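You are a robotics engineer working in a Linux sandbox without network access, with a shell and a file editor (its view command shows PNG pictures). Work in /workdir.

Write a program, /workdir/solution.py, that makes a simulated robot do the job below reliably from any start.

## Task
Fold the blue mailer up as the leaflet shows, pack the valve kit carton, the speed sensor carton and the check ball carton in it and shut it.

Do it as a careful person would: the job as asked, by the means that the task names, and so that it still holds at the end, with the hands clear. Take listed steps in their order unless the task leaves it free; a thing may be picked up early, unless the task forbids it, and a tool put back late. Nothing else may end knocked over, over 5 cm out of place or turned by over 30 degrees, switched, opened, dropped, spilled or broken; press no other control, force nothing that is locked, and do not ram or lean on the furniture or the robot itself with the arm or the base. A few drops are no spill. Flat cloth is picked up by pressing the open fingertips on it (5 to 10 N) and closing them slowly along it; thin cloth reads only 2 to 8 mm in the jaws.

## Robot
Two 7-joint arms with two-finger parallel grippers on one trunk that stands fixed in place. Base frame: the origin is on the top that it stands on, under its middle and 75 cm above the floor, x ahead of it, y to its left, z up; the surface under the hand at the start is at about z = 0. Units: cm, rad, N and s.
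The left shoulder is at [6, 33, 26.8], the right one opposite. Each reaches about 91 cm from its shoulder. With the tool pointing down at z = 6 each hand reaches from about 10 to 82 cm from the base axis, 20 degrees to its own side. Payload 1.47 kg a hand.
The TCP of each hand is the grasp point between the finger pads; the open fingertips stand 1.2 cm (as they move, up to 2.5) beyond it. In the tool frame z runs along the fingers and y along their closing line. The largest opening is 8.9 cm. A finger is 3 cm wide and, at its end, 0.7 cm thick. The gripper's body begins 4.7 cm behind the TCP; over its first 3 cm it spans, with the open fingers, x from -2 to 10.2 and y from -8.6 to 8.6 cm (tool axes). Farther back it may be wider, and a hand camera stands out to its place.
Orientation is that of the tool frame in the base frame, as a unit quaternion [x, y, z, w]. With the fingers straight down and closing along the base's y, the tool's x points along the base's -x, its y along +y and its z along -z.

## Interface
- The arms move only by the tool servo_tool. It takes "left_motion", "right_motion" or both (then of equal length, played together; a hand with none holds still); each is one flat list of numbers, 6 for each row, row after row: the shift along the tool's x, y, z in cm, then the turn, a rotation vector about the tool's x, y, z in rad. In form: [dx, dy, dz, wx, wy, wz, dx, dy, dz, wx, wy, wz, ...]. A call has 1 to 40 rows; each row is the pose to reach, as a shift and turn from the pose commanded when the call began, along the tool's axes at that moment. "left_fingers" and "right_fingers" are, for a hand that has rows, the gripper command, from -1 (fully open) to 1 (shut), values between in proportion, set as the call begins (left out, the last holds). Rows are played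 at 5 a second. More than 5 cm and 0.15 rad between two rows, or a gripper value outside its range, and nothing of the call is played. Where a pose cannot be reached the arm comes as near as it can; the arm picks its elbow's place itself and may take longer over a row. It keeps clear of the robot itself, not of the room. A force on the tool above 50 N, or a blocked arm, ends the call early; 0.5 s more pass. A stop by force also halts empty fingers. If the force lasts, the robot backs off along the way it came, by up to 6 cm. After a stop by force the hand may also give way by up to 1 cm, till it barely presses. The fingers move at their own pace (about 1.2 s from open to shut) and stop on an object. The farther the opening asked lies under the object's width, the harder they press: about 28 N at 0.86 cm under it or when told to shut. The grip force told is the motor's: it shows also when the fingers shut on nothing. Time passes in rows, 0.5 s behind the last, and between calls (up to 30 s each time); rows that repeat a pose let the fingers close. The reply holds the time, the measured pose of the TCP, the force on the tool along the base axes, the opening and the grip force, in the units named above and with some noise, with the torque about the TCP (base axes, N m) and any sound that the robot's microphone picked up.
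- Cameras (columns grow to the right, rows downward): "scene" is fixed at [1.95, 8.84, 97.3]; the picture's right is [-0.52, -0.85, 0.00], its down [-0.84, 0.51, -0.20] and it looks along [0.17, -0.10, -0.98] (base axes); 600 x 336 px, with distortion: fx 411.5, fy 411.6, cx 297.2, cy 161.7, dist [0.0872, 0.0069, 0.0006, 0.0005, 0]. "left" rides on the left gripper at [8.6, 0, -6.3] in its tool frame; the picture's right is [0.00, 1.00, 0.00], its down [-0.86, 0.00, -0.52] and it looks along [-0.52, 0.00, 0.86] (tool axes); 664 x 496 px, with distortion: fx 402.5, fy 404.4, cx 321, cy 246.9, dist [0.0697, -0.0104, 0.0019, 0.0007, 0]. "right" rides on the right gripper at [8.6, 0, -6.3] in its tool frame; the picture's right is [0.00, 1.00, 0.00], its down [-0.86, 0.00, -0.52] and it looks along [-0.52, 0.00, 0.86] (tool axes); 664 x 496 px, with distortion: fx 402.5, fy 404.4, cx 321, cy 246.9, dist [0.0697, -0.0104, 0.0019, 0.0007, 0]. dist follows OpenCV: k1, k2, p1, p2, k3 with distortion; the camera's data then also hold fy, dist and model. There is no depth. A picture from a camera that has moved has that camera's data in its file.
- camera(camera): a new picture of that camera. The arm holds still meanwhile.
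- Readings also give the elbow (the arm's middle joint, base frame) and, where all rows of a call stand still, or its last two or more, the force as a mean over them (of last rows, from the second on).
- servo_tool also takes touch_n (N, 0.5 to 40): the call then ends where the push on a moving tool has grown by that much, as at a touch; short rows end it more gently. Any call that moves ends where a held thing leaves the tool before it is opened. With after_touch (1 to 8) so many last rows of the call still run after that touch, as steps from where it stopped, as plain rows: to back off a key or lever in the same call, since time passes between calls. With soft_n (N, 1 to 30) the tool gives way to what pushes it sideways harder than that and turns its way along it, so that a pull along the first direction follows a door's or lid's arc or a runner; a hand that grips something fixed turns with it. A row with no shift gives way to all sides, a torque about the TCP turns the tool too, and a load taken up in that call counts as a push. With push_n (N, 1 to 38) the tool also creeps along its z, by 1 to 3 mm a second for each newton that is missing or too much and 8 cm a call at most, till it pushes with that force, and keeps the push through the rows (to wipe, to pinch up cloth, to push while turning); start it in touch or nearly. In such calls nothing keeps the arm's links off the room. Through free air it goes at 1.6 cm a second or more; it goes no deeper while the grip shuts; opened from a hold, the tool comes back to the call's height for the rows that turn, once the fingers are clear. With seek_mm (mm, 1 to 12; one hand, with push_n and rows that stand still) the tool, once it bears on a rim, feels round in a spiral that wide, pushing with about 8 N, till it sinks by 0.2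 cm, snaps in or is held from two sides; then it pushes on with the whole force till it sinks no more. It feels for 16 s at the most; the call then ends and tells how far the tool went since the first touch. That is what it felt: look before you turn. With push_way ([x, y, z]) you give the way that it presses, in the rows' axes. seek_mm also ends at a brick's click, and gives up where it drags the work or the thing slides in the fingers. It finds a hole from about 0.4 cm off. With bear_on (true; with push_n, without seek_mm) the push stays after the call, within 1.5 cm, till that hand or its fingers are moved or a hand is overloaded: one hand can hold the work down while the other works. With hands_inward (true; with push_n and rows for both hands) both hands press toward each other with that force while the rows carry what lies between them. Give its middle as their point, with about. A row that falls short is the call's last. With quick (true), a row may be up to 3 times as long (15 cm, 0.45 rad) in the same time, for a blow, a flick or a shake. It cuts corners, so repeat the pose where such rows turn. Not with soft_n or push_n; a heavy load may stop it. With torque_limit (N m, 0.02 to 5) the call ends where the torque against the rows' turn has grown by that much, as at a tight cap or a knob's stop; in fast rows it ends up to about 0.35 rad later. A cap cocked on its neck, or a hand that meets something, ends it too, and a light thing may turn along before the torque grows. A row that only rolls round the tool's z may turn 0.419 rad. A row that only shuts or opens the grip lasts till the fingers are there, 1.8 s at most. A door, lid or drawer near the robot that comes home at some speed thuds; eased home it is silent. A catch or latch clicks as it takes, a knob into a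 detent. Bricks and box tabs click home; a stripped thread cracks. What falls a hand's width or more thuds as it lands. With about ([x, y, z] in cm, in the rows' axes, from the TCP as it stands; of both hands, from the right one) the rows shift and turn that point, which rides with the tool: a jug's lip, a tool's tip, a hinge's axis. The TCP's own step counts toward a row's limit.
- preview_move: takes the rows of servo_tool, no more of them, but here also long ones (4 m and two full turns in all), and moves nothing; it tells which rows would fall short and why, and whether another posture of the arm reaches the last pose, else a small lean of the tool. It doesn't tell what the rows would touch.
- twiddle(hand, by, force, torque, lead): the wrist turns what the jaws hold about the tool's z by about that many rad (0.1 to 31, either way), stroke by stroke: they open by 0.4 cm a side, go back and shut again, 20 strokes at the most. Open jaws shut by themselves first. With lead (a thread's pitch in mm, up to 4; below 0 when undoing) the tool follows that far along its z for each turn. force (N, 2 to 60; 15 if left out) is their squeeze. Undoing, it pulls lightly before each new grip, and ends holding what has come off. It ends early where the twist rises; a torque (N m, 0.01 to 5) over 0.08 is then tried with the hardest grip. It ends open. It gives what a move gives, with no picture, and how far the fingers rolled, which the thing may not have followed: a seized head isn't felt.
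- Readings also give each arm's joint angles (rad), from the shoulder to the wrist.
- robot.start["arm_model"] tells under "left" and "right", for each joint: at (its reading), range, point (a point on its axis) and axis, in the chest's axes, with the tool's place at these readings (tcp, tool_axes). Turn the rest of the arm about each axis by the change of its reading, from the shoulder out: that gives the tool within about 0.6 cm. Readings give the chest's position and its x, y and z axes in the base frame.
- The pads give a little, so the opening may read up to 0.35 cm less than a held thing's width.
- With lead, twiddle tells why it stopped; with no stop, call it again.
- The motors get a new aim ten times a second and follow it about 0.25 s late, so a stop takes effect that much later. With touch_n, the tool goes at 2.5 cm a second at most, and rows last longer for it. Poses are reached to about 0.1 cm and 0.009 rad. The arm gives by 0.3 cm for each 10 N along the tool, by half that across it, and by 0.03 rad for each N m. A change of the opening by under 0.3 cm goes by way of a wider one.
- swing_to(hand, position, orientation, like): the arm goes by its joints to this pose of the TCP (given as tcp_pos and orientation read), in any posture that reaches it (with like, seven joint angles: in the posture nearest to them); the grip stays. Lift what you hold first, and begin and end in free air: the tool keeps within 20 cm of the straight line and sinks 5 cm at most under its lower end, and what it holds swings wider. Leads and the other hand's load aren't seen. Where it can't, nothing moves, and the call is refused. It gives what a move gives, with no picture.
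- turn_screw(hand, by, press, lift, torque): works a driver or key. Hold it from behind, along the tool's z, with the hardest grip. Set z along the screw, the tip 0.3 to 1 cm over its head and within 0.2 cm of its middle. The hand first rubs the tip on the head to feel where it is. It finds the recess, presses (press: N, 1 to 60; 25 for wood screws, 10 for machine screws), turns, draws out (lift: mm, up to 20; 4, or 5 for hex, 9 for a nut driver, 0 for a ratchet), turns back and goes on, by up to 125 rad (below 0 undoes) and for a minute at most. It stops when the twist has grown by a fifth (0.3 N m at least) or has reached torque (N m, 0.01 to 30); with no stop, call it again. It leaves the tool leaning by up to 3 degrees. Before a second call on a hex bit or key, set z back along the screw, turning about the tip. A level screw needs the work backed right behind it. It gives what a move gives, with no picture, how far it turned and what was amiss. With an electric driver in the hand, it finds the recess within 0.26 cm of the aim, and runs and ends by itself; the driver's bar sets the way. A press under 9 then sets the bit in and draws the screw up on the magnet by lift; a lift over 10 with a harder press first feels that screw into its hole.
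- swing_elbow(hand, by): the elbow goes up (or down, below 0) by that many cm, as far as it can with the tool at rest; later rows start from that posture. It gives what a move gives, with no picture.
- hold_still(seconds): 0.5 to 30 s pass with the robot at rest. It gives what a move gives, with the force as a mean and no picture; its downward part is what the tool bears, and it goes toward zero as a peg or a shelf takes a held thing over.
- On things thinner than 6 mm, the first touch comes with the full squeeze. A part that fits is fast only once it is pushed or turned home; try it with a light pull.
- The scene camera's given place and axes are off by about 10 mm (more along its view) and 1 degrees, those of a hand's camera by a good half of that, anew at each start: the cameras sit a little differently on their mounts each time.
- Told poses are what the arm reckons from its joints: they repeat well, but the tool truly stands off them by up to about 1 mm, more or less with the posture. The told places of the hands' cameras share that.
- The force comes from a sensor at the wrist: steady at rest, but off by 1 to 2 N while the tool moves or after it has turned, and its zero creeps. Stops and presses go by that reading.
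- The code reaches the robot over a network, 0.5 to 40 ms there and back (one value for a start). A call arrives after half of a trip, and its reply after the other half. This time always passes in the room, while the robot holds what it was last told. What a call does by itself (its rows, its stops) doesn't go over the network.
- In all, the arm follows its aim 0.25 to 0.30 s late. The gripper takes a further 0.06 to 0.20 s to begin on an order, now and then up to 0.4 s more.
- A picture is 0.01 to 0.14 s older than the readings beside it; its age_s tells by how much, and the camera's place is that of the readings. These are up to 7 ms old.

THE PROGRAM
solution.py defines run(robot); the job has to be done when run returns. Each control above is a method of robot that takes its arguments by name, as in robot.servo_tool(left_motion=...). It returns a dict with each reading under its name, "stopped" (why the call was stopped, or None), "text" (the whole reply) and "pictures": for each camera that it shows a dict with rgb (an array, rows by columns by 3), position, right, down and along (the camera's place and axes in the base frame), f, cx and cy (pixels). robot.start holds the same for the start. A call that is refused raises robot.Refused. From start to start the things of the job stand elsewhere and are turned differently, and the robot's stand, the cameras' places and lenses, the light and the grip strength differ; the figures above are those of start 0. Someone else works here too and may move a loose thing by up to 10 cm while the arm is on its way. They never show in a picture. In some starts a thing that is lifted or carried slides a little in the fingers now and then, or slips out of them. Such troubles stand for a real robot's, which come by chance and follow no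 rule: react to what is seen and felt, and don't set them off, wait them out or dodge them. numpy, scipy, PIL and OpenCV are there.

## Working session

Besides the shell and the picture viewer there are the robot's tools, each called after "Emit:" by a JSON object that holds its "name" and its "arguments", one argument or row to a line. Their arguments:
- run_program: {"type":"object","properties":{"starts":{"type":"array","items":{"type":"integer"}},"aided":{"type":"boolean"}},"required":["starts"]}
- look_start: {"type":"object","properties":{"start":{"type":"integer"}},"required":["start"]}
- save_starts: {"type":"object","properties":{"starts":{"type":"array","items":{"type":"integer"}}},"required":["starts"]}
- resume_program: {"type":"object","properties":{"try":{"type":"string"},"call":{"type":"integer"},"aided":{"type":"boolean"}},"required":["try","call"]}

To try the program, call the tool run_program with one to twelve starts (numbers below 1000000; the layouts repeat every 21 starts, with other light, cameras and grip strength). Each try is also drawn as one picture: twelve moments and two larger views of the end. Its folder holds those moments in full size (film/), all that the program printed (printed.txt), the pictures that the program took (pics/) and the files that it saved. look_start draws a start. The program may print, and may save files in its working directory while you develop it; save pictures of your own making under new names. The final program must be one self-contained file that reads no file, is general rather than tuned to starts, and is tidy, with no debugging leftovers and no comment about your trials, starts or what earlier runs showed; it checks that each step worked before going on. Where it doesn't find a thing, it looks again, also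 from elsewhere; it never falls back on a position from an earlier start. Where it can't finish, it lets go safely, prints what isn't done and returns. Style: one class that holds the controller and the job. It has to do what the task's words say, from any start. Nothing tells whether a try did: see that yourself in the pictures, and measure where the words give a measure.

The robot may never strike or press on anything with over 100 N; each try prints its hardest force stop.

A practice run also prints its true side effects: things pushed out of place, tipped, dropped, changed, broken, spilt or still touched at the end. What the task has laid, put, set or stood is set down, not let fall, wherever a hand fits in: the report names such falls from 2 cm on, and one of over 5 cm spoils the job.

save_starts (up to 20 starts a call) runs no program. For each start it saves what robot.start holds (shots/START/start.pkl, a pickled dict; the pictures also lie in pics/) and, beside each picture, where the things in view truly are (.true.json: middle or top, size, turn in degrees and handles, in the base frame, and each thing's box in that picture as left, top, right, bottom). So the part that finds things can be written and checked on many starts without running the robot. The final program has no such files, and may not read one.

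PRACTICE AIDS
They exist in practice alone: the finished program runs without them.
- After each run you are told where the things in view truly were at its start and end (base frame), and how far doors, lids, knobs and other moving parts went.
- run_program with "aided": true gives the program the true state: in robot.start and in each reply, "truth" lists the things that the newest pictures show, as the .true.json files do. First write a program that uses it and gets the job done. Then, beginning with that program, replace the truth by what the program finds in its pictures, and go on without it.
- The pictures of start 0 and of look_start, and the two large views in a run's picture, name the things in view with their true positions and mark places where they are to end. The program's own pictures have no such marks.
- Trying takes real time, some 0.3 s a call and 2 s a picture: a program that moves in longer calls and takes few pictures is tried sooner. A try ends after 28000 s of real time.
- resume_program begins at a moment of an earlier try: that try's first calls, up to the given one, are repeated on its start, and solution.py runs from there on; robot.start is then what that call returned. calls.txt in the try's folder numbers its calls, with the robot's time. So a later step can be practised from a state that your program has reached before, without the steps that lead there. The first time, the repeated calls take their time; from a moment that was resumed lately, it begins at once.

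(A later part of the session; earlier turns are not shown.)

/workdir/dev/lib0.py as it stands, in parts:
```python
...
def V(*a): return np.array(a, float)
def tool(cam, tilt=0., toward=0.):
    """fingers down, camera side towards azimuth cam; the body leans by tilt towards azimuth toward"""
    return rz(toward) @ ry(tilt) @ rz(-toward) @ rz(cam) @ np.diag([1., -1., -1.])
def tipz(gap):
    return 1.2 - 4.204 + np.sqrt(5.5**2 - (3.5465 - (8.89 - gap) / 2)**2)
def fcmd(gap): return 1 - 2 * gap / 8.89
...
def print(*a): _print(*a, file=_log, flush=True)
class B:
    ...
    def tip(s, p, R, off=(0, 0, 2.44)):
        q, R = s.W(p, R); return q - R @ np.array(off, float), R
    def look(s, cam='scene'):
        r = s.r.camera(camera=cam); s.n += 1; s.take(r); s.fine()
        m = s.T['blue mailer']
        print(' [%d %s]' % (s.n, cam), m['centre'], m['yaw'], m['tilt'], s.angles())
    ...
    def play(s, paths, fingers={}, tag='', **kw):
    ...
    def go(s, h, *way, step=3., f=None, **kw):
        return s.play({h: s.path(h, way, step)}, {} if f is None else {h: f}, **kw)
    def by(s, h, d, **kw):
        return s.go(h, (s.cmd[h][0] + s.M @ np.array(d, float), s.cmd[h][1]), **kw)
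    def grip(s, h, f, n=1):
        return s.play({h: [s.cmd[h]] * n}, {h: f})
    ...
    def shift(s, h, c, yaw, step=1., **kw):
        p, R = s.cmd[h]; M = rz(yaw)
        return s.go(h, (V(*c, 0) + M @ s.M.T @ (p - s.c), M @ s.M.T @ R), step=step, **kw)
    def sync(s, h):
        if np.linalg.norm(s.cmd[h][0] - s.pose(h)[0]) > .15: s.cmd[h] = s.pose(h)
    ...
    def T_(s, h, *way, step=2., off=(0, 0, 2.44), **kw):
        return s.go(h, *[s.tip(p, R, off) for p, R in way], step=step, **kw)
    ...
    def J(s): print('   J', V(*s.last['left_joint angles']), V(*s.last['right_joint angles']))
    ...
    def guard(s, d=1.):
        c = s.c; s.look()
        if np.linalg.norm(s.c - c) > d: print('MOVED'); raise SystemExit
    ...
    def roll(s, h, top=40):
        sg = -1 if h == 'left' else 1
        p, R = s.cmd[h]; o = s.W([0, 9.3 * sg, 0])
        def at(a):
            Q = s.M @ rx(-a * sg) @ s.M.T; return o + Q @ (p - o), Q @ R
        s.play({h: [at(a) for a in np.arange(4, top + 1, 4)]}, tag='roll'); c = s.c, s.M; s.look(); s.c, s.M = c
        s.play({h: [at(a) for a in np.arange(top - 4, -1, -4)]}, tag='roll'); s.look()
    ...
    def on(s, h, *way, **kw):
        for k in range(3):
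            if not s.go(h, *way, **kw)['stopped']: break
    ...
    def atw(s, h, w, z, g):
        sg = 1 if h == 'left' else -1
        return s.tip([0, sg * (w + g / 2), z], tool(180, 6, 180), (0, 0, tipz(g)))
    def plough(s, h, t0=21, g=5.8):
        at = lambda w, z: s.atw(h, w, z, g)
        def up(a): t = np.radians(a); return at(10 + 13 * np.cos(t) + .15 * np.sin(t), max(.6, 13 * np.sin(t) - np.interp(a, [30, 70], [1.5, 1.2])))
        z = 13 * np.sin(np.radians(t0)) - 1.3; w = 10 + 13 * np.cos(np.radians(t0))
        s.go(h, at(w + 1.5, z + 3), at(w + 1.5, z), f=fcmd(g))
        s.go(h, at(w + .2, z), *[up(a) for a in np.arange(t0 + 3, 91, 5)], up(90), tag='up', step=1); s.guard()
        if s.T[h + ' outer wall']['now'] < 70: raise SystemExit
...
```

Emit:
{"name": "resume_program", "arguments": {
  "try": "runs/048_start0",
  "call": 159,
  "aided": true
}}

```text
start 0: the program ran to its end; ended at 368 s after 45 calls; force stops 0; side effects: parts mailer left front ear is still touched; parts mailer left back ear is still touched; picture: runs/056_start0/film.png
truly, at the start (base frame, cm): blue mailer middle [13.0, -0.9, 0.2], turned -92.0 degrees; valve kit carton middle [23.6, 23.8, 0.9], turned -110.0 degrees; blue mailer inside top [13.4, -0.9, 0.3], turned -92.0 degrees; speed sensor carton middle [32.5, -20.9, 0.9], turned 63.0 degrees; check ball carton middle [23.1, -22.9, 0.8], turned 168.0 degrees; leaflet middle [51.6, 3.6, 13.3], turned -95.0 degrees; blue mailer left lid wing middle [30.3, 9.1, 0.2], turned to 0.0 degrees (shut 90.0, open 0.0); blue mailer tuck flap middle [38.0, -1.7, 0.2], turned to 0.0 degrees (shut 90.0, open 0.0); blue mailer lid middle [29.9, -1.4, 0.2], turned to 0.0 degrees (shut 90.0, open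 0.0); blue mailer left back ear middle [21.8, 10.2, 0.2], turned to -0.0 degrees (shut 90.0, open 0.0); blue mailer back wall middle [21.6, -1.2, 0.2], turned to -0.0 degrees (shut 90.0, open 0.0); blue mailer right lid wing middle [29.6, -11.9, 0.2], turned to 0.0 degrees (shut 90.0, open 0.0); blue mailer right back ear middle [21.0, -12.5, 0.2], turned to -0.0 degrees (shut 90.0, open 0.0); blue mailer left outer wall middle [13.4, 11.6, 0.2], turned to 0.0 degrees (shut 90.0, open 0.0); blue mailer left wall top middle [13.5, 15.1, 0.2], turned to -0.0 degrees (shut 90.0, open 0.0); blue mailer left inner wall middle [13.6, 18.5, 0.2], turned to -0.0 degrees (shut 90.0, open 0.0)
truly, at the end (base frame, cm): blue mailer middle [29.1, 4.8, 0.2], turned -90.0 degrees; blue mailer inside top [29.5, 4.8, 0.3], turned -90.0 degrees; blue mailer right outer wall middle [29.1, -4.5, 3.3], turned to 89.6 degrees (shut 90.0, open 0.0); blue mailer right inner wall middle [29.1, -3.8, 3.5], turned to 99.8 degrees (shut 90.0, open 0.0); blue mailer right front ear middle [25.9, -4.2, 3.3], turned to 89.5 degrees (shut 90.0, open 0.0); blue mailer right wall top middle [29.1, -4.2, 6.5], turned to 79.5 degrees (shut 90.0, open 0.0); blue mailer left back ear middle [32.3, 13.8, 3.3], turned to 89.2 degrees (shut 90.0, open 0.0); blue mailer left front ear middle [25.9, 13.8, 3.2], turned to 89.0 degrees (shut 90.0, open 0.0); blue mailer left outer wall middle [29.0, 17.3, 0.2], turned to 0.3 degrees (shut 90.0, open 0.0); blue mailer front wall middle [23.5, 4.8, 3.3], turned to 87.9 degrees (shut 90.0, open 0.0); blue mailer right lid wing middle [35.4, -5.7, 11.7], turned to -0.1 degrees (shut 90.0, open 0.0); blue mailer back wall middle [34.7, 4.8, 3.3], turned to 85.3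 degrees (shut 90.0, open 0.0); blue mailer left inner wall middle [29.0, 24.2, 0.2], turned to -0.0 degrees (shut 90.0, open 0.0); blue mailer lid middle [35.3, 4.8, 11.7], turned to 0.5 degrees (shut 90.0, open 0.0); blue mailer tuck flap middle [35.7, 4.8, 19.7], turned to 4.2 degrees (shut 90.0, open 0.0); leaflet middle [51.6, 3.6, 13.3], turned -95.0 degrees
truly, parts that move: blue mailer left lid wing turns from 90 (shut) to 0 (open) degrees: 0 at the start, -0.2 to 0 on the way, -0.2 at the end; blue mailer tuck flap turns from 90 (shut) to 0 (open) degrees: 0 at the start, 0 to 4.2 on the way, 4.2 at the end; blue mailer lid turns from 90 (shut) to 0 (open) degrees: 0 at the start, 0 to 0.6 on the way, 0.5 at the end; blue mailer left back ear turns from 90 (shut) to 0 (open) degrees: -0 at the start, -0 to 91.3 on the way, 89.2 at the end; blue mailer back wall turns from 90 (shut) to 0 (open) degrees: -0 at the start, -0 to 85.7 on the way, 85.3 at the end; blue mailer right lid wing turns from 90 (shut) to 0 (open) degrees: 0 at the start, -0.1 to 0 on the way, -0.1 at the end; blue mailer right back ear turns from 90 (shut) to 0 (open) degrees: -0 at the start, -0 to 89.9 on the way, 89.9 at the end; blue mailer left outer wall turns from 90 (shut) to 0 (open) degrees: 0 at the start, 0 to 0.3 on the way, 0.3 at the end
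```

```bash
cd /workdir; dev/l "cut -c1-230"; tail -1 $(ls -d runs/*|tail -1)/calls.txt; python3 dev/m.py - 3 0.7 hand
```

```text
/workdir/runs/056_start0
12:28:02
 [1 scene] [29.0, 4.9, 0.2] -91.0 0 Lfront ear 78, front 90, Lback ear 74, back 74, Rfront ear 81
2 pitch l tip [-6.1   6.35  2.45] err [-0.07  0.    0.03] F [ 0.3 -0.1  0.5] gap 0.28 
 [3 scene] [28.9, 4.9, 0.2] -90.0 0 front 76, Rfront ear 79
7 swing left [-0.04  0.04 -0.05] None [0.812, -0.599, -0.052, 2.85, -0.138, 0.817, -2.288]
 [8 scene] [28.9, 4.9, 0.2] -90.0 0 flap 4, Router 21
11 pinch l tip [0.45 8.95 2.  ] err [ 0.05 -0.05  0.1 ] F [-0.3 -0.1  0.9] gap 0.33 
 [12 scene] [29.3, 4.7, 0.2] -89.0 0 Lback ear 88, Lfront ear 87
14 up r tip [  0.01 -13.05  11.84] err [ 0.01 -0.01  0.04] F [ 0.28 -0.71  0.6 ] gap 5.8 
 [15 scene] [29.0, 5.0, 0.2] -90.0 0 Lback ear 91, Lfront ear 90, Rinner 6, Rwall top 7, Router 86, Rback ear 88
16 down l tip [0.36 8.89 1.99] err [ 0.02 -0.09  0.34] F [-2.21  2.08  8.  ] gap 0.33 
 [17 scene] [29.0, 5.0, 0.2] -90.0 0 
18 down l tip [0.36 8.87 1.98] err [ 0.02 -0.11  0.58] F [-4.81  1.77 12.6 ] gap 0.33 
 [19 scene] [29.0, 5.0, 0.2] -90.0 0 
20 down l tip [0.4  8.88 1.66] err [ 0.06 -0.1   0.51] F [-2.81  1.88 11.8 ] gap 0.33 
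 [21 scene] [29.0, 5.0, 0.2] -90.0 0 back 77, front 80
22 down l tip [0.43 8.91 1.32] err [ 0.09 -0.07  0.42] F [-2.01  1.79  9.8 ] gap 0.33 
 [23 scene] [29.0, 5.0, 0.2] -90.0 0 back 81, front 84
24 down l tip [0.42 8.88 1.03] err [ 0.08 -0.1   0.38] F [-0.62  2.2   8.9 ] gap 0.33 
 [25 scene] [29.0, 5.0, 0.2] -90.0 0 back 84, front 87, Rfront ear 89
26 over r tip [ 0.02 -7.75  7.2 ] err [0.02 0.06 0.06] F [0.3 0.4 2.2] gap 5.85 
 [27 scene] [29.0, 5.0, 0.2] -90.0 0 Rwall top 74, Rinner 12, Router 90, Rback ear 90
28 down r tip [ 0.08 -7.17  4.67] err [0.09 0.02 0.16] F [0.4 0.  3. ] gap 5.85 
 [29 scene] [29.0, 4.9, 0.2] -90.0 0 Rwall top 96, Rinner 18
 [30 right] [29.0, 4.9, 0.2] -90.0 0 
 [33 scene] [29.0, 4.9, 0.2] -91.0 0 Rinner 22
37 down r tip [ 0.02 -8.98  1.17] err [ 0.02  0.02 -0.03] F [0.48 2.6  0.4 ] gap 4.33 
 [38 scene] [29.0, 4.8, 0.2] -90.0 0 Rinner 62, Rwall top 98
 [39 right] [29.0, 4.8, 0.2] -90.0 0 
41 shut r tip [ 0.03 -9.03  1.27] err [ 0.03 -0.02  0.07] F [-0.   0.7  4. ] gap 0.93 
 [42 scene] [29.1, 4.7, 0.2] -90.0 0 Rinner 107, Rwall top 73, Lback ear 89, Lfront ear 88
 [43 right] [29.1, 4.7, 0.2] -90.0 0 
 [45 scene] [29.1, 4.8, 0.2] -90.0 0 Rinner 100, Rwall top 80
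204 367.8 s camera
runs/056_start0 20 (1392, 694)
```

View /workdir/tmp/m.png

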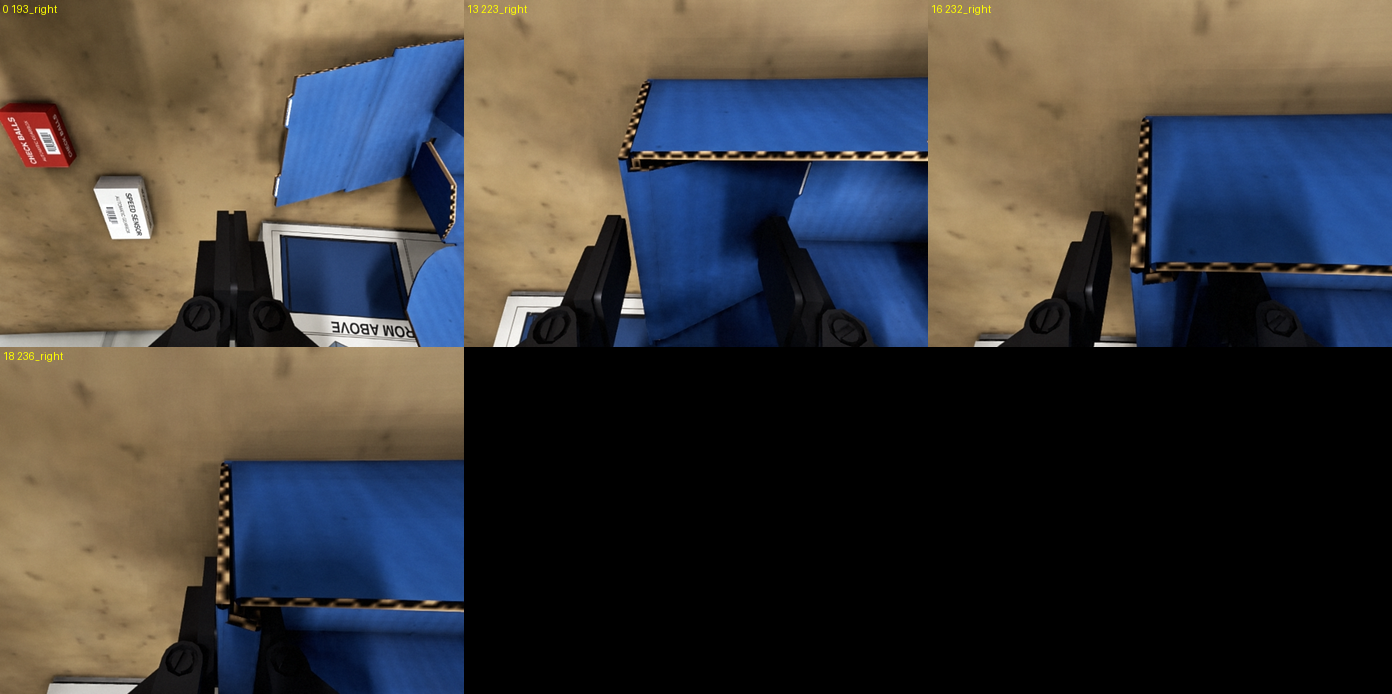

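```bash
cd /workdir; tail -12 runs/056_start0/calls.txt; cat runs/056_start0/printed.txt | head; dev/x <<'EOF'
def run(robot):
    b = B(robot); h='right'
    at = lambda w, z, g: b.atw(h, w, z, g)
    b.go(h, at(8.5, 1.2, 1), f=1); print(b.last['text'][:1500]); print([k for k in b.last]); b.play({h: [b.cmd[h]] * 5}, tag='shut'); print(b.last['text'][:1500]); b.look()
    b.grip('right', fcmd(3), 4); b.look()
    b.go(h, at(7.5, 8, 3)); b.grip(h, 1, 3); b.go(h, at(8.9, 7.2, 0)); b.by(h, [0,0,-1.5], touch_n=10, step=.2, tag='press'); print(b.last['text'][:200]); b.look()
    b.by(h, [0,0,3]); b.look()
    b.T_(h, ([-3,-2,13], tool(180,6,180))); b.look(h)
EOF
```

```text
193 360.0 s servo_tool
194 360.8 s servo_tool
195 361.9 s servo_tool
196 362.9 s servo_tool
197 362.9 s camera
198 363.0 s camera
199 364.3 s servo_tool
200 365.9 s servo_tool
201 365.9 s camera
202 366.0 s camera
203 367.8 s servo_tool
204 367.8 s camera
```

Emit:
{"name": "resume_program", "arguments": {
  "try": "runs/056_start0",
  "call": 198,
  "aided": true
}}

```text
start 0: the program ran to its end; ended at 376 s after 14 calls; force stops 0; side effects: parts mailer left front ear is still touched; parts mailer left back ear is still touched; picture: runs/057_start0/film.png
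truly, at the start (base frame, cm): blue mailer middle [13.0, -0.9, 0.2], turned -92.0 degrees; valve kit carton middle [23.6, 23.8, 0.9], turned -110.0 degrees; blue mailer inside top [13.4, -0.9, 0.3], turned -92.0 degrees; speed sensor carton middle [32.5, -20.9, 0.9], turned 63.0 degrees; check ball carton middle [23.1, -22.9, 0.8], turned 168.0 degrees; leaflet middle [51.6, 3.6, 13.3], turned -95.0 degrees; blue mailer left lid wing middle [30.3, 9.1, 0.2], turned to 0.0 degrees (shut 90.0, open 0.0); blue mailer tuck flap middle [38.0, -1.7, 0.2], turned to 0.0 degrees (shut 90.0, open 0.0); blue mailer lid middle [29.9, -1.4, 0.2], turned to 0.0 degrees (shut 90.0, open 0.0); blue mailer left back ear middle [21.8, 10.2, 0.2], turned to -0.0 degrees (shut 90.0, open 0.0); blue mailer back wall middle [21.6, -1.2, 0.2], turned to -0.0 degrees (shut 90.0, open 0.0); blue mailer right lid wing middle [29.6, -11.9, 0.2], turned to 0.0 degrees (shut 90.0, open 0.0); blue mailer right back ear middle [21.0, -12.5, 0.2], turned to -0.0 degrees (shut 90.0, open 0.0); blue mailer left outer wall middle [13.4, 11.6, 0.2], turned to 0.0 degrees (shut 90.0, open 0.0); blue mailer left wall top middle [13.5, 15.1, 0.2], turned to -0.0 degrees (shut 90.0, open 0.0); blue mailer left inner wall middle [13.6, 18.5, 0.2], turned to -0.0 degrees (shut 90.0, open 0.0)
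truly, at the end (base frame, cm): blue mailer middle [29.0, 4.8, 0.2], turned -90.0 degrees; blue mailer inside top [29.4, 4.8, 0.3], turned -90.0 degrees; speed sensor carton middle [37.9, -29.9, 0.9], turned 0.0 degrees; blue mailer left back ear middle [32.3, 13.9, 3.4], turned to 89.6 degrees (shut 90.0, open 0.0); blue mailer left front ear middle [25.9, 13.9, 3.2], turned to 89.5 degrees (shut 90.0, open 0.0); blue mailer left outer wall middle [29.0, 17.3, 0.2], turned to 0.3 degrees (shut 90.0, open 0.0); blue mailer left wall top middle [29.0, 20.8, 0.2], turned to -0.0 degrees (shut 90.0, open 0.0); blue mailer lid middle [35.3, 4.8, 11.7], turned to 0.5 degrees (shut 90.0, open 0.0); blue mailer back wall middle [34.7, 4.8, 3.3], turned to 85.3 degrees (shut 90.0, open 0.0); blue mailer front wall middle [23.5, 4.9, 3.3], turned to 87.9 degrees (shut 90.0, open 0.0); blue mailer left inner wall middle [29.1, 24.3, 0.2], turned to -0.0 degrees (shut 90.0, open 0.0); blue mailer tuck flap middle [35.7, 4.8, 19.7], turned to 4.2 degrees (shut 90.0, open 0.0); blue mailer right wall top middle [29.0, -4.2, 6.5], turned to 82.5 degrees (shut 90.0, open 0.0); blue mailer right lid wing middle [35.3, -5.7, 11.7], turned to -0.1 degrees (shut 90.0, open 0.0); blue mailer right front ear middle [25.9, -4.2, 3.2], turned to 89.5 degrees (shut 90.0, open 0.0); blue mailer right inner wall middle [29.0, -3.8, 3.4], turned to 96.8 degrees (shut 90.0, open 0.0)
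truly, parts that move: blue mailer left lid wing turns from 90 (shut) to 0 (open) degrees: 0 at the start, -0.2 to 0 on the way, -0.2 at the end; blue mailer tuck flap turns from 90 (shut) to 0 (open) degrees: 0 at the start, 0 to 4.2 on the way, 4.2 at the end; blue mailer lid turns from 90 (shut) to 0 (open) degrees: 0 at the start, 0 to 0.6 on the way, 0.5 at the end; blue mailer left back ear turns from 90 (shut) to 0 (open) degrees: -0 at the start, -0 to 91.3 on the way, 89.6 at the end; blue mailer back wall turns from 90 (shut) to 0 (open) degrees: -0 at the start, -0 to 85.7 on the way, 85.3 at the end; blue mailer right lid wing turns from 90 (shut) to 0 (open) degrees: 0 at the start, -0.1 to 0 on the way, -0.1 at the end; blue mailer right back ear turns from 90 (shut) to 0 (open) degrees: -0 at the start, -0 to 90 on the way, 89.5 at the end; blue mailer left outer wall turns from 90 (shut) to 0 (open) degrees: 0 at the start, 0 to 0.3 on the way, 0.3 at the end
```

```bash
cd /workdir; dev/l "cut -c1-200" | grep -v '^left_\|^right_\|^chest'; tail -1 $(ls -d runs/*|tail -1)/calls.txt
```

```text
/workdir/runs/057_start0
12:31:33
t: 364.3
right joints allow a turn about the tool's z of: [5.061, -1.047]
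['stopped', 'text', 't', 'left_tcp_pos', 'left_orientation', 'left_ft_force', 'left_moment', 'left_finger_gap', 'left_finger_force', 'left_joint angles', 'left_elbow', 'right_tcp_pos', 'right_orientat
2 shut r tip [ 0.   -9.07  1.3 ] err [ 0.01 -0.07  0.1 ] F [-0.7  0.8  4.3] gap 0.93 
t: 365.9
right joints allow a turn about the tool's z of: [5.061, -1.047]
 [3 scene] [29.1, 4.8, 0.2] -90.0 0 Rinner 107, Router 90, Rwall top 73, Rfront ear 90, Lback ear 89, Lfront ear 89, front 88, back 85, flap 4
 [5 scene] [29.0, 4.8, 0.2] -90.0 0 Rinner 100, Rwall top 79
9 press r tip [-0.02 -8.89  6.83] err [-0.01  0.01  1.13] F [0.6 0.2 1.4] gap 0.0 stopped in row 6 (right hand): the force on the tool changed by as muc
    > heard: click, click
t: 373.3
le
 [10 scene] [29.0, 4.8, 0.2] -90.0 0 Rwall top 82, Rinner 97
 [12 scene] [29.0, 4.9, 0.2] -90.0 0 
 [14 right] [29.0, 4.8, 0.2] -90.0 0 
212 375.7 s camera
```

```bash
cd /workdir; cat >> dev/lib0.py <<'EOF'
    def tuck(s, h, g=5.8):
        at = lambda w, z, g=g: s.atw(h, w, z, g)
        def over(a, r=4.6):
            t = np.radians(a); return at(10 - .68 * np.sin(t / 2) - r * np.sin(t) + .15 * np.cos(t), 6.5 + .68 * np.cos(t / 2) + r * np.cos(t) + .15 * np.sin(t))
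        s.go(h, *[over(a) for a in range(10, 91, 10)], tag='over'); s.guard()
        s.go(h, at(4.6, 6), at(4.4, 5.3), at(4.3, 4.5), step=.5, tag='down'); s.guard(); s.look(h)
        s.go(h, at(5.05, 4.5, 4.3), f=fcmd(4.3)); s.grip(h, fcmd(4.3), 2); s.guard()
        s.on(h, at(5.2, 2.6, 4.3), step=.5); s.on(h, at(6, 1.5, 4.3), step=.5); s.on(h, at(6.85, 1.2, 4.3), step=.5, tag='down'); s.guard(); s.look(h)
        s.go(h, at(8.5, 1.2, 1), f=1); s.play({h: [s.cmd[h]] * 5}, tag='shut'); s.guard(); s.look(h)
        s.grip(h, fcmd(3), 4); s.look()
        s.go(h, at(7.5, 8, 3)); s.grip(h, 1, 3); s.go(h, at(8.9, 7.2, 0)); s.by(h, [0,0,-1.5], touch_n=10, step=.2, tag='press'); s.by(h, [0,0,2]); s.look()
EOF
dev/x <<'EOF'
def run(robot):
    b = B(robot); b.look(); h='right'
    at = lambda w, z, g: b.atw(h, w, z, g)
    b.go(h, at(7, 9, 4), f=fcmd(4)); b.go(h, at(7, 3, 4)); b.grip(h, 1, 5); b.by(h,[0,0,0],tag='pinch')
    b.sync('left'); b.grip('left', fcmd(3), 3); b.by('left', [0,0,9]); b.look()
    b.go('left', (V(28, 34, 30), tool(180)))
    b.shift(h, (29, -5), 0); b.look()
    b.roll(h, 64); b.J()
    t0 = b.T['left outer wall']['now']
    b.go('left', b.tip([0, 27, 14], tool(180,6,180))); b.look('left'); b.J()
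    b.plough('left', b.T['left outer wall']['now'])
    b.tuck('left')
EOF
```

```text
(no output)
```

Emit:
{"name": "resume_program", "arguments": {
  "try": "runs/057_start0",
  "call": 210,
  "aided": true
}}

```text
start 0: the program ran to its end; ended at 429 s after 46 calls; force stops 0; side effects: parts mailer right side is still touched; parts mailer right inner is still touched; picture: runs/058_start0/film.png
truly, at the start (base frame, cm): blue mailer middle [13.0, -0.9, 0.2], turned -92.0 degrees; valve kit carton middle [23.6, 23.8, 0.9], turned -110.0 degrees; blue mailer inside top [13.4, -0.9, 0.3], turned -92.0 degrees; speed sensor carton middle [32.5, -20.9, 0.9], turned 63.0 degrees; check ball carton middle [23.1, -22.9, 0.8], turned 168.0 degrees; leaflet middle [51.6, 3.6, 13.3], turned -95.0 degrees; blue mailer left lid wing middle [30.3, 9.1, 0.2], turned to 0.0 degrees (shut 90.0, open 0.0); blue mailer tuck flap middle [38.0, -1.7, 0.2], turned to 0.0 degrees (shut 90.0, open 0.0); blue mailer lid middle [29.9, -1.4, 0.2], turned to 0.0 degrees (shut 90.0, open 0.0); blue mailer left back ear middle [21.8, 10.2, 0.2], turned to -0.0 degrees (shut 90.0, open 0.0); blue mailer back wall middle [21.6, -1.2, 0.2], turned to -0.0 degrees (shut 90.0, open 0.0); blue mailer right lid wing middle [29.6, -11.9, 0.2], turned to 0.0 degrees (shut 90.0, open 0.0); blue mailer right back ear middle [21.0, -12.5, 0.2], turned to -0.0 degrees (shut 90.0, open 0.0); blue mailer left outer wall middle [13.4, 11.6, 0.2], turned to 0.0 degrees (shut 90.0, open 0.0); blue mailer left wall top middle [13.5, 15.1, 0.2], turned to -0.0 degrees (shut 90.0, open 0.0); blue mailer left inner wall middle [13.6, 18.5, 0.2], turned to -0.0 degrees (shut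 90.0, open 0.0)
truly, at the end (base frame, cm): blue mailer middle [29.0, -5.0, 0.2], turned -90.0 degrees; blue mailer inside top [29.4, -5.0, 0.3], turned -90.0 degrees; speed sensor carton middle [37.9, -29.9, 0.9], turned 0.0 degrees; blue mailer right wall top middle [29.0, -14.0, 6.5], turned to 82.5 degrees (shut 90.0, open 0.0); blue mailer right inner wall middle [29.0, -13.7, 3.4], turned to 97.9 degrees (shut 90.0, open 0.0); blue mailer right outer wall middle [29.0, -14.4, 3.3], turned to 90.0 degrees (shut 90.0, open 0.0); blue mailer right front ear middle [25.8, -14.0, 3.3], turned to 89.5 degrees (shut 90.0, open 0.0); blue mailer left wall top middle [29.0, 4.0, 6.5], turned to 81.7 degrees (shut 90.0, open 0.0); blue mailer left inner wall middle [29.0, 3.6, 3.5], turned to 97.6 degrees (shut 90.0, open 0.0); blue mailer left outer wall middle [29.0, 4.3, 3.3], turned to 89.6 degrees (shut 90.0, open 0.0); blue mailer left front ear middle [25.9, 4.0, 3.3], turned to 89.4 degrees (shut 90.0, open 0.0); blue mailer right lid wing middle [35.5, -15.6, 11.7], turned to -0.1 degrees (shut 90.0, open 0.0); blue mailer front wall middle [23.4, -5.0, 3.3], turned to 86.8 degrees (shut 90.0, open 0.0); blue mailer back wall middle [34.7, -5.1, 3.3], turned to 84.6 degrees (shut 90.0, open 0.0); blue mailer lid middle [35.5, -5.1, 11.7], turned to 0.4 degrees (shut 90.0, open 0.0); blue mailer tuck flap middle [36.0, -5.1, 19.7], turned to 4.1 degrees (shut 90.0, open 0.0)
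truly, parts that move: blue mailer left lid wing turns from 90 (shut) to 0 (open) degrees: 0 at the start, -0.2 to 0 on the way, -0.2 at the end; blue mailer tuck flap turns from 90 (shut) to 0 (open) degrees: 0 at the start, 0 to 4.2 on the way, 4.1 at the end; blue mailer lid turns from 90 (shut) to 0 (open) degrees: 0 at the start, 0 to 0.6 on the way, 0.4 at the end; blue mailer left back ear turns from 90 (shut) to 0 (open) degrees: -0 at the start, -0 to 90 on the way, 89.9 at the end; blue mailer back wall turns from 90 (shut) to 0 (open) degrees: -0 at the start, -0 to 85.7 on the way, 84.6 at the end; blue mailer right lid wing turns from 90 (shut) to 0 (open) degrees: 0 at the start, -0.1 to 0 on the way, -0.1 at the end; blue mailer right back ear turns from 90 (shut) to 0 (open) degrees: -0 at the start, -0 to 89.8 on the way, 89.5 at the end; blue mailer left outer wall turns from 90 (shut) to 0 (open) degrees: 0 at the start, 0 to 90.4 on the way, 89.6 at the end
```

```bash
cd /workdir; dev/l "cut -c1-230"; tail -1 $(ls -d runs/*|tail -1)/calls.txt
```

```text
/workdir/runs/058_start0
12:35:50
 [1 scene] [29.0, 4.9, 0.2] -90.0 0 Lback ear 90, Lfront ear 89, Rwall top 82, Rinner 97, Router 90, Rfront ear 90, back 85, front 88
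5 pinch r tip [ 0.01 -9.07  2.96] err [ 0.   -0.07  0.06] F [-0.3  0.7  0. ] gap 0.95 
 [8 scene] [29.1, 4.8, 0.2] -90.0 0 Lback ear 74, Lfront ear 78, flap 4
 [11 scene] [29.0, -5.0, 0.2] -90.0 0 
12 roll r tip [-0.05  3.86 17.77] err [-0.   -0.05  0.1 ] F [-0.4  0.5  2.7] gap 0.95 
 [13 scene] [28.9, 0.5, 8.5] -90.0 63 Lfront ear 86, Lback ear 85, Louter 63
14 roll r tip [-0.   -9.03  2.97] err [ 0.05 -0.08  0.07] F [ 0.   0.1 -0.1] gap 0.95 
 [15 scene] [29.0, -5.0, 0.2] -90.0 0 Lfront ear 78, Lback ear 73, Louter 26
   J [ 0.58 -1.02 -0.37  2.53 -0.31  1.6  -2.77] [ 0.74 -0.25 -0.03  2.92 -0.2   0.4  -2.25]
 [17 left] [29.0, -5.0, 0.2] -90.0 0 
   J [ 0.69 -0.85 -0.21  2.92 -0.25  0.99 -2.46] [ 0.74 -0.25 -0.03  2.92 -0.2   0.41 -2.25]
19 up l tip [ 0.01 13.04 11.78] err [ 0.01 -0.01 -0.02] F [ 0.1  0.9 -0.9] gap 5.8 
 [20 scene] [29.0, -5.0, 0.2] -90.0 0 Linner 6, Lwall top 6, Louter 88, Lfront ear 89
21 over l tip [0.03 7.81 7.21] err [ 0.03 -0.01  0.08] F [0.7 1.1 1.2] gap 5.8 
 [22 scene] [29.0, -5.0, 0.2] -90.0 0 Lwall top 74, Linner 12, Louter 90, Lback ear 90
23 down l tip [0.03 7.17 4.6 ] err [ 0.03 -0.03  0.1 ] F [-0.6  0.2  1.4] gap 5.8 
 [24 scene] [29.0, -5.0, 0.2] -90.0 0 Lwall top 92, Linner 23
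 [25 left] [29.0, -5.0, 0.2] -90.0 0 Rback ear 90
 [28 scene] [29.0, -5.0, 0.2] -90.0 0 Linner 28
32 down l tip [0.01 8.97 1.26] err [ 0.02 -0.03  0.06] F [-0.2 -1.2  0. ] gap 4.33 
 [33 scene] [29.0, -5.0, 0.2] -90.0 0 Linner 68
 [34 left] [29.0, -5.0, 0.2] -90.0 0 
36 shut l tip [0.08 8.99 1.47] err [ 0.06 -0.01  0.26] F [-0.4 -0.5  3.6] gap 0.93 
 [37 scene] [29.1, -5.0, 0.2] -90.0 0 Linner 109, Lwall top 71
 [38 left] [29.1, -5.0, 0.2] -90.0 0 
 [40 scene] [29.0, -5.0, 0.2] -90.0 0 Linner 103, Lwall top 76
44 press l tip [0.06 8.76 6.83] err [ 0.07 -0.13  1.13] F [-0.9  -0.51  1.8 ] gap 0.0 stopped in row 7 (left hand): the force on the tool changed by as much
    > heard: click, click
 [46 scene] [29.0, -5.0, 0.2] -90.0 0 Lwall top 82, Linner 98
256 428.7 s camera
```

```bash
cd /workdir; cat >> dev/lib0.py <<'EOF'
    def pack(s, h, xy, width, v, v2=None):
        R = tool(180, 8, 180); g = width + .8; o = V(0, 0, tipz(width))
        p = V(*xy, .6) - R @ o; up = V(0, 0, 12)
        s.go(h, (p + up, R), (p, R), f=fcmd(width + 2.5), step=2.5); s.play({h: [s.cmd[h]] * 4}, tag='down')
        s.grip(h, fcmd(width - .6), 5); s.go(h, (p + up, R), (p + up, R)); s.play({h: [s.cmd[h]] * 4}, tag='lifted')
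        s.T_(h, ([.4, v * 5, 12], R), ([.4, v, 11], R), ([.4, v, 1.6], R), off=o); s.by(h, [0, 0, -1.2], touch_n=2, step=.3, tag='set')
        s.grip(h, fcmd(g), 3); s.by(h, [0, 0, 2.5], tag='free'); s.look()
        if v2 is not None:
            sg = np.sign(v2)
            s.T_(h, ([.4, v - sg * (width / 2 + 1.5), 3.4], R), f=1); s.grip(h, 1, 2)
            s.T_(h, ([.4, v - sg * (width / 2 + 1.5), .9], R), ([.4, v2 - sg * (width / 2 + .7), .9], R), ([.4, v2 - sg * (width / 2 + 1.2), 1.2], R), step=.5, tag='nudge')
        s.T_(h, ([.4, v * .5, 11], R), ([-2, v * .5, 13], R)); s.look(h); s.J()
        s.T_(h, ([0, 28 * (1 if h == 'left' else -1), 14], R), step=3)
EOF
dev/x <<'EOF'
def run(robot):
    b = B(robot); b.look()
    b.T_('left', ([0, 12, 12], tool(180,6,180)), ([0, 34, 14], tool(180,6,180)), step=3)
    b.shift('right', (25, 0), 0); b.grip('right', fcmd(3), 3); b.by('right', [0,0,8]); b.T_('right', ([4, -30, 14], tool(180,6,180)), step=3); b.look()
    b.pack('left', (33,33), 3.6, 2.6, 4.9)
    b.pack('right', (37.9,-29.9), 3.8, -2.5, -4.9)
    b.pack('right', (30.1,-34.9), 3.4, 0.)
    b.look()
EOF
```

```text
(no output)
```

Emit:
{"name": "resume_program", "arguments": {
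  "try": "runs/058_start0",
  "call": 256,
  "aided": true
}}

```text
start 0: the program ran to its end; ended at 518 s after 53 calls; force stops 0; side effects: valve carton was dropped, not set down; valve kit carton was let fall 7 cm into its place; picture: runs/059_start0/film.png
truly, at the start (base frame, cm): blue mailer middle [13.0, -0.9, 0.2], turned -92.0 degrees; valve kit carton middle [23.6, 23.8, 0.9], turned -110.0 degrees; blue mailer inside top [13.4, -0.9, 0.3], turned -92.0 degrees; speed sensor carton middle [32.5, -20.9, 0.9], turned 63.0 degrees; check ball carton middle [23.1, -22.9, 0.8], turned 168.0 degrees; leaflet middle [51.6, 3.6, 13.3], turned -95.0 degrees; blue mailer left lid wing middle [30.3, 9.1, 0.2], turned to 0.0 degrees (shut 90.0, open 0.0); blue mailer tuck flap middle [38.0, -1.7, 0.2], turned to 0.0 degrees (shut 90.0, open 0.0); blue mailer lid middle [29.9, -1.4, 0.2], turned to 0.0 degrees (shut 90.0, open 0.0); blue mailer left back ear middle [21.8, 10.2, 0.2], turned to -0.0 degrees (shut 90.0, open 0.0); blue mailer back wall middle [21.6, -1.2, 0.2], turned to -0.0 degrees (shut 90.0, open 0.0); blue mailer right lid wing middle [29.6, -11.9, 0.2], turned to 0.0 degrees (shut 90.0, open 0.0); blue mailer right back ear middle [21.0, -12.5, 0.2], turned to -0.0 degrees (shut 90.0, open 0.0); blue mailer left outer wall middle [13.4, 11.6, 0.2], turned to 0.0 degrees (shut 90.0, open 0.0); blue mailer left wall top middle [13.5, 15.1, 0.2], turned to -0.0 degrees (shut 90.0, open 0.0); blue mailer left inner wall middle [13.6, 18.5, 0.2], turned to -0.0 degrees (shut 90.0, open 0.0)
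truly, at the end (base frame, cm): blue mailer middle [25.0, 0.0, 0.2], turned -90.0 degrees; blue mailer inside top [25.4, 0.0, 0.3], turned -90.0 degrees; speed sensor carton middle [25.4, -5.5, 1.2], turned 0.0 degrees; check ball carton middle [25.2, 0.0, 1.1], turned -180.0 degrees; blue mailer right lid wing middle [31.5, -10.5, 11.7], turned to -0.1 degrees (shut 90.0, open 0.0); blue mailer left lid wing middle [31.5, 10.5, 11.7], turned to -0.2 degrees (shut 90.0, open 0.0); blue mailer right wall top middle [25.0, -9.0, 6.5], turned to 82.6 degrees (shut 90.0, open 0.0); blue mailer left wall top middle [25.0, 9.1, 6.5], turned to 81.7 degrees (shut 90.0, open 0.0); blue mailer right outer wall middle [25.0, -9.3, 3.3], turned to 89.6 degrees (shut 90.0, open 0.0); blue mailer left outer wall middle [25.0, 9.4, 3.3], turned to 89.6 degrees (shut 90.0, open 0.0); blue mailer right front ear middle [21.8, -9.0, 3.3], turned to 89.4 degrees (shut 90.0, open 0.0); blue mailer left front ear middle [21.9, 9.1, 3.3], turned to 89.4 degrees (shut 90.0, open 0.0); blue mailer right inner wall middle [25.0, -8.6, 3.4], turned to 96.7 degrees (shut 90.0, open 0.0); blue mailer right back ear middle [28.3, -9.0, 3.4], turned to 89.4 degrees (shut 90.0, open 0.0); blue mailer left inner wall middle [25.0, 8.7, 3.5], turned to 97.6 degrees (shut 90.0, open 0.0); blue mailer tuck flap middle [32.0, 0.0, 19.7], turned to 4.1 degrees (shut 90.0, open 0.0)
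truly, parts that move: blue mailer left lid wing turns from 90 (shut) to 0 (open) degrees: 0 at the start, -0.2 to 0 on the way, -0.2 at the end; blue mailer tuck flap turns from 90 (shut) to 0 (open) degrees: 0 at the start, 0 to 4.1 on the way, 4.1 at the end; blue mailer lid turns from 90 (shut) to 0 (open) degrees: 0 at the start, 0 to 0.5 on the way, 0.4 at the end; blue mailer left back ear turns from 90 (shut) to 0 (open) degrees: -0 at the start, -0 to 90 on the way, 89.4 at the end; blue mailer back wall turns from 90 (shut) to 0 (open) degrees: -0 at the start, -0 to 85.3 on the way, 84.6 at the end; blue mailer right lid wing turns from 90 (shut) to 0 (open) degrees: 0 at the start, -0.1 to 0 on the way, -0.1 at the end; blue mailer right back ear turns from 90 (shut) to 0 (open) degrees: -0 at the start, -0 to 89.4 on the way, 89.4 at the end; blue mailer left outer wall turns from 90 (shut) to 0 (open) degrees: 0 at the start, 0 to 90.4 on the way, 89.6 at the end
```

```bash
cd /workdir; dev/l "cut -c1-230"; tail -1 $(ls -d runs/*|tail -1)/calls.txt; python3 dev/m.py - 3 0.7 hand
```

```text
/workdir/runs/059_start0
12:42:07
 [1 scene] [29.0, -5.0, 0.2] -90.0 0 Rwall top 82, Rinner 98, Router 90, Rfront ear 90, Lwall top 82, Linner 98, Louter 90, Lfront ear 89, Lback ear 89, front 87, back 85
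 [7 scene] [25.0, 0.1, 0.2] -90.0 0 flap 4
9 down l tip [ 8.02 32.93  1.03] err [0.08 0.03 0.08] F [ 0.2 -0.1 -0.1] gap 6.05 
12 lifted l tip [ 7.98 32.98 12.63] err [0. 0. 0.] F [ 0.1 -0.2 -0.1] gap 3.0 
14 set l tip [0.43 2.54 0.53] err [ 0.03 -0.07  0.17] F [-0.1  0.3  0.6] gap 3.0 stopped in row 5 (left hand): the force on the tool changed by as much
16 free l tip [0.42 2.58 3.14] err [ 0.    0.05 -0.01] F [ 0.  -0.2 -0.4] gap 4.4 
 [17 scene] [25.0, 0.0, 0.2] -90.0 0 
20 nudge l tip [0.36 1.93 1.22] err [-0.05  0.04  0.  ] F [-0.2 -0.  -0.2] gap 0.0 
 [22 left] [25.0, 0.0, 0.2] -90.0 0 
   J [ 0.99 -0.33  0.16  2.62 -0.11  0.79 -1.93] [ 0.41 -0.86 -0.5   2.87 -0.45  1.   -2.86]
25 down r tip [ 12.89 -29.8    0.97] err [-0.1   0.09 -0.03] F [ 0.  -0.1  0. ] gap 6.35 
28 lifted r tip [ 12.91 -29.87  12.6 ] err [-0.14  0.02 -0.  ] F [ 0.  -0.1 -0.5] gap 3.8 
30 set r tip [ 0.24 -2.47  0.89] err [-0.15  0.03  0.49] F [0.  0.  0.4] gap 3.8 stopped in row 5 (right hand): the force on the tool changed by as muc
32 free r tip [ 0.24 -2.5   3.53] err [ 0.01 -0.04  0.05] F [ 0.1 -0.1 -0.2] gap 4.6 
 [33 scene] [25.0, 0.1, 0.2] -90.0 0 Rback ear 89
36 nudge r tip [ 0.44 -1.8   1.26] err [0.04 0.   0.04] F [ 0.1 -0.3 -0.1] gap 0.0 
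 [38 right] [25.0, 0.0, 0.2] -90.0 0 
   J [ 0.6  -1.34 -0.31  3.08 -0.39  1.27 -2.55] [ 0.95 -0.32  0.2   2.61 -0.09  0.79 -1.94]
41 down r tip [  5.15 -34.84   0.9 ] err [ 0.09  0.06 -0.03] F [ 0.1 -0.   0. ] gap 5.88 
44 lifted r tip [  5.16 -34.86  12.59] err [ 0.05  0.04 -0.01] F [ 0.1 -0.  -0.6] gap 3.4 
46 set r tip [ 0.38 -0.01  0.85] err [-0.03 -0.01  0.45] F [-0.2  0.6  0.1] gap 3.4 stopped in row 5 (right hand): the force on the tool changed by as muc
48 free r tip [0.38 0.03 3.46] err [0.01 0.04 0.04] F [ 0.4  0.2 -0.4] gap 4.2 
 [49 scene] [25.0, 0.0, 0.2] -90.0 0 
 [51 right] [25.0, 0.0, 0.2] -90.0 0 
   J [ 0.6  -1.34 -0.31  3.08 -0.39  1.27 -2.55] [ 1.06 -0.27  0.1   2.56 -0.14  0.8  -1.89]
 [53 scene] [25.0, 0.0, 0.2] -90.0 0 
309 517.9 s camera
runs/059_start0 10 (1392, 347)
```

View /workdir/tmp/m.png

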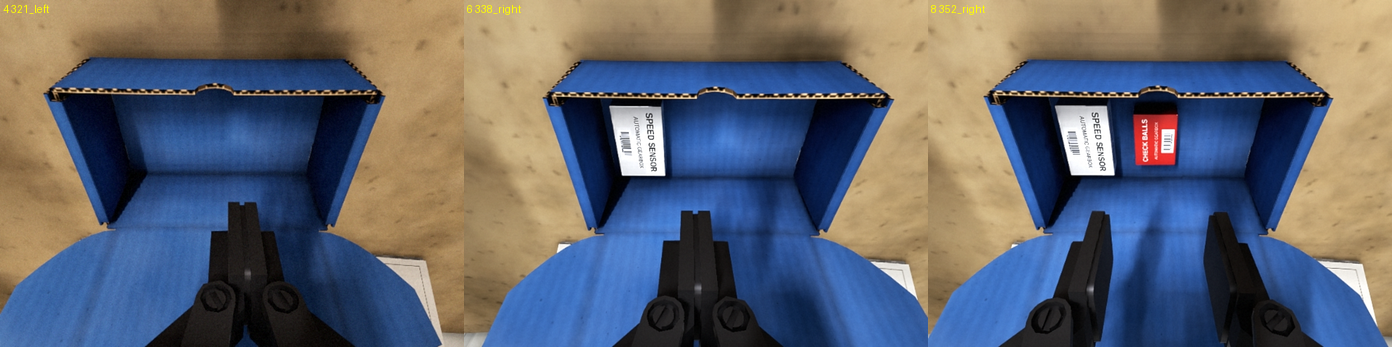

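```bash
cd /workdir; python3 dev/m.py - 3 0.9 scene
```

```text
runs/059_start0 10 (1620, 906)
```

View /workdir/tmp/m.png

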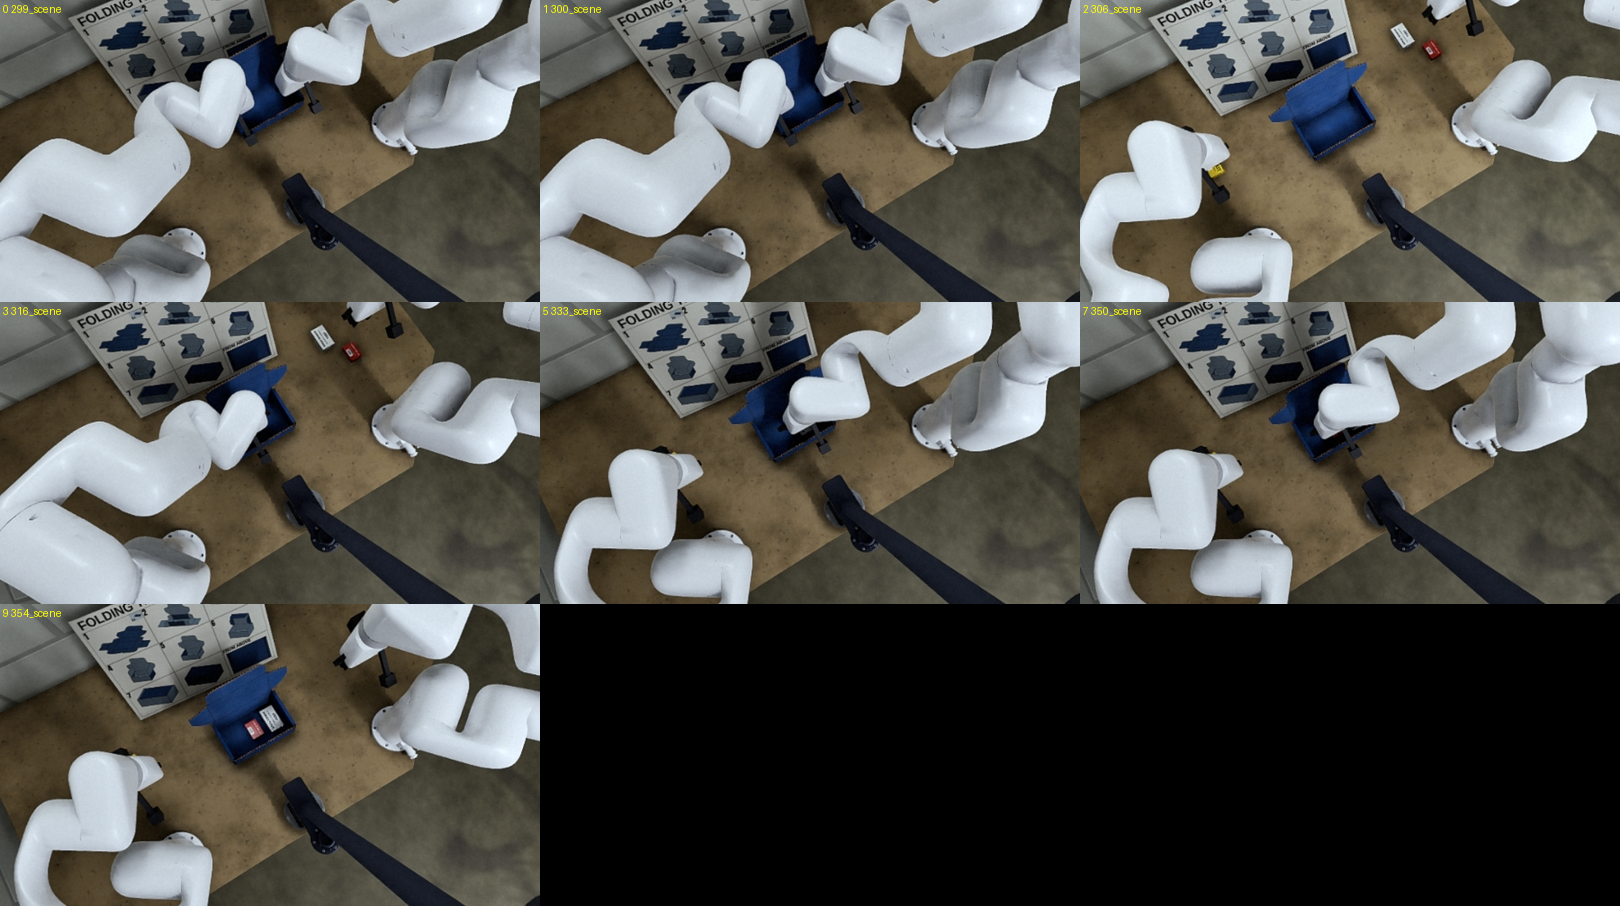

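```bash
cd /workdir; sed -n 257,272p runs/059_start0/calls.txt; dev/x <<'EOF'
def run(robot):
    b = B(robot); b.look(); b.loud=1; h='left'; width=3.6; xy=(33,33)
    b.look(h); print(b.T['valve kit carton'])
    R = tool(180, 8, 180); g = width + .8; o = V(0, 0, tipz(width))
    p = V(*xy, .6) - R @ o; up = V(0, 0, 12)
    b.go(h, (p + up, R), (p, R), f=fcmd(width + 2.5), step=2.5); b.play({h: [b.cmd[h]] * 4}, tag='down'); b.look(h); print(b.T['valve kit carton'])
    b.grip(h, fcmd(width - .6), 5); print(b.last['left_finger_force']); b.look(h)
    b.go(h, (p + up, R), (p + up, R)); print(b.last['left_finger_force']); b.look(h); print(b.T['valve kit carton'])
EOF
```

```text
257 428.8 s camera
258 431.4 s servo_tool
259 433.4 s servo_tool
260 434.9 s servo_tool
261 436.1 s servo_tool
262 438.7 s servo_tool
263 438.7 s camera
264 440.9 s servo_tool
265 442.3 s servo_tool
266 444.5 s servo_tool
267 446.7 s servo_tool
268 448.0 s servo_tool
269 453.0 s servo_tool
270 454.8 s servo_tool
271 456.4 s servo_tool
272 457.3 s servo_tool
```

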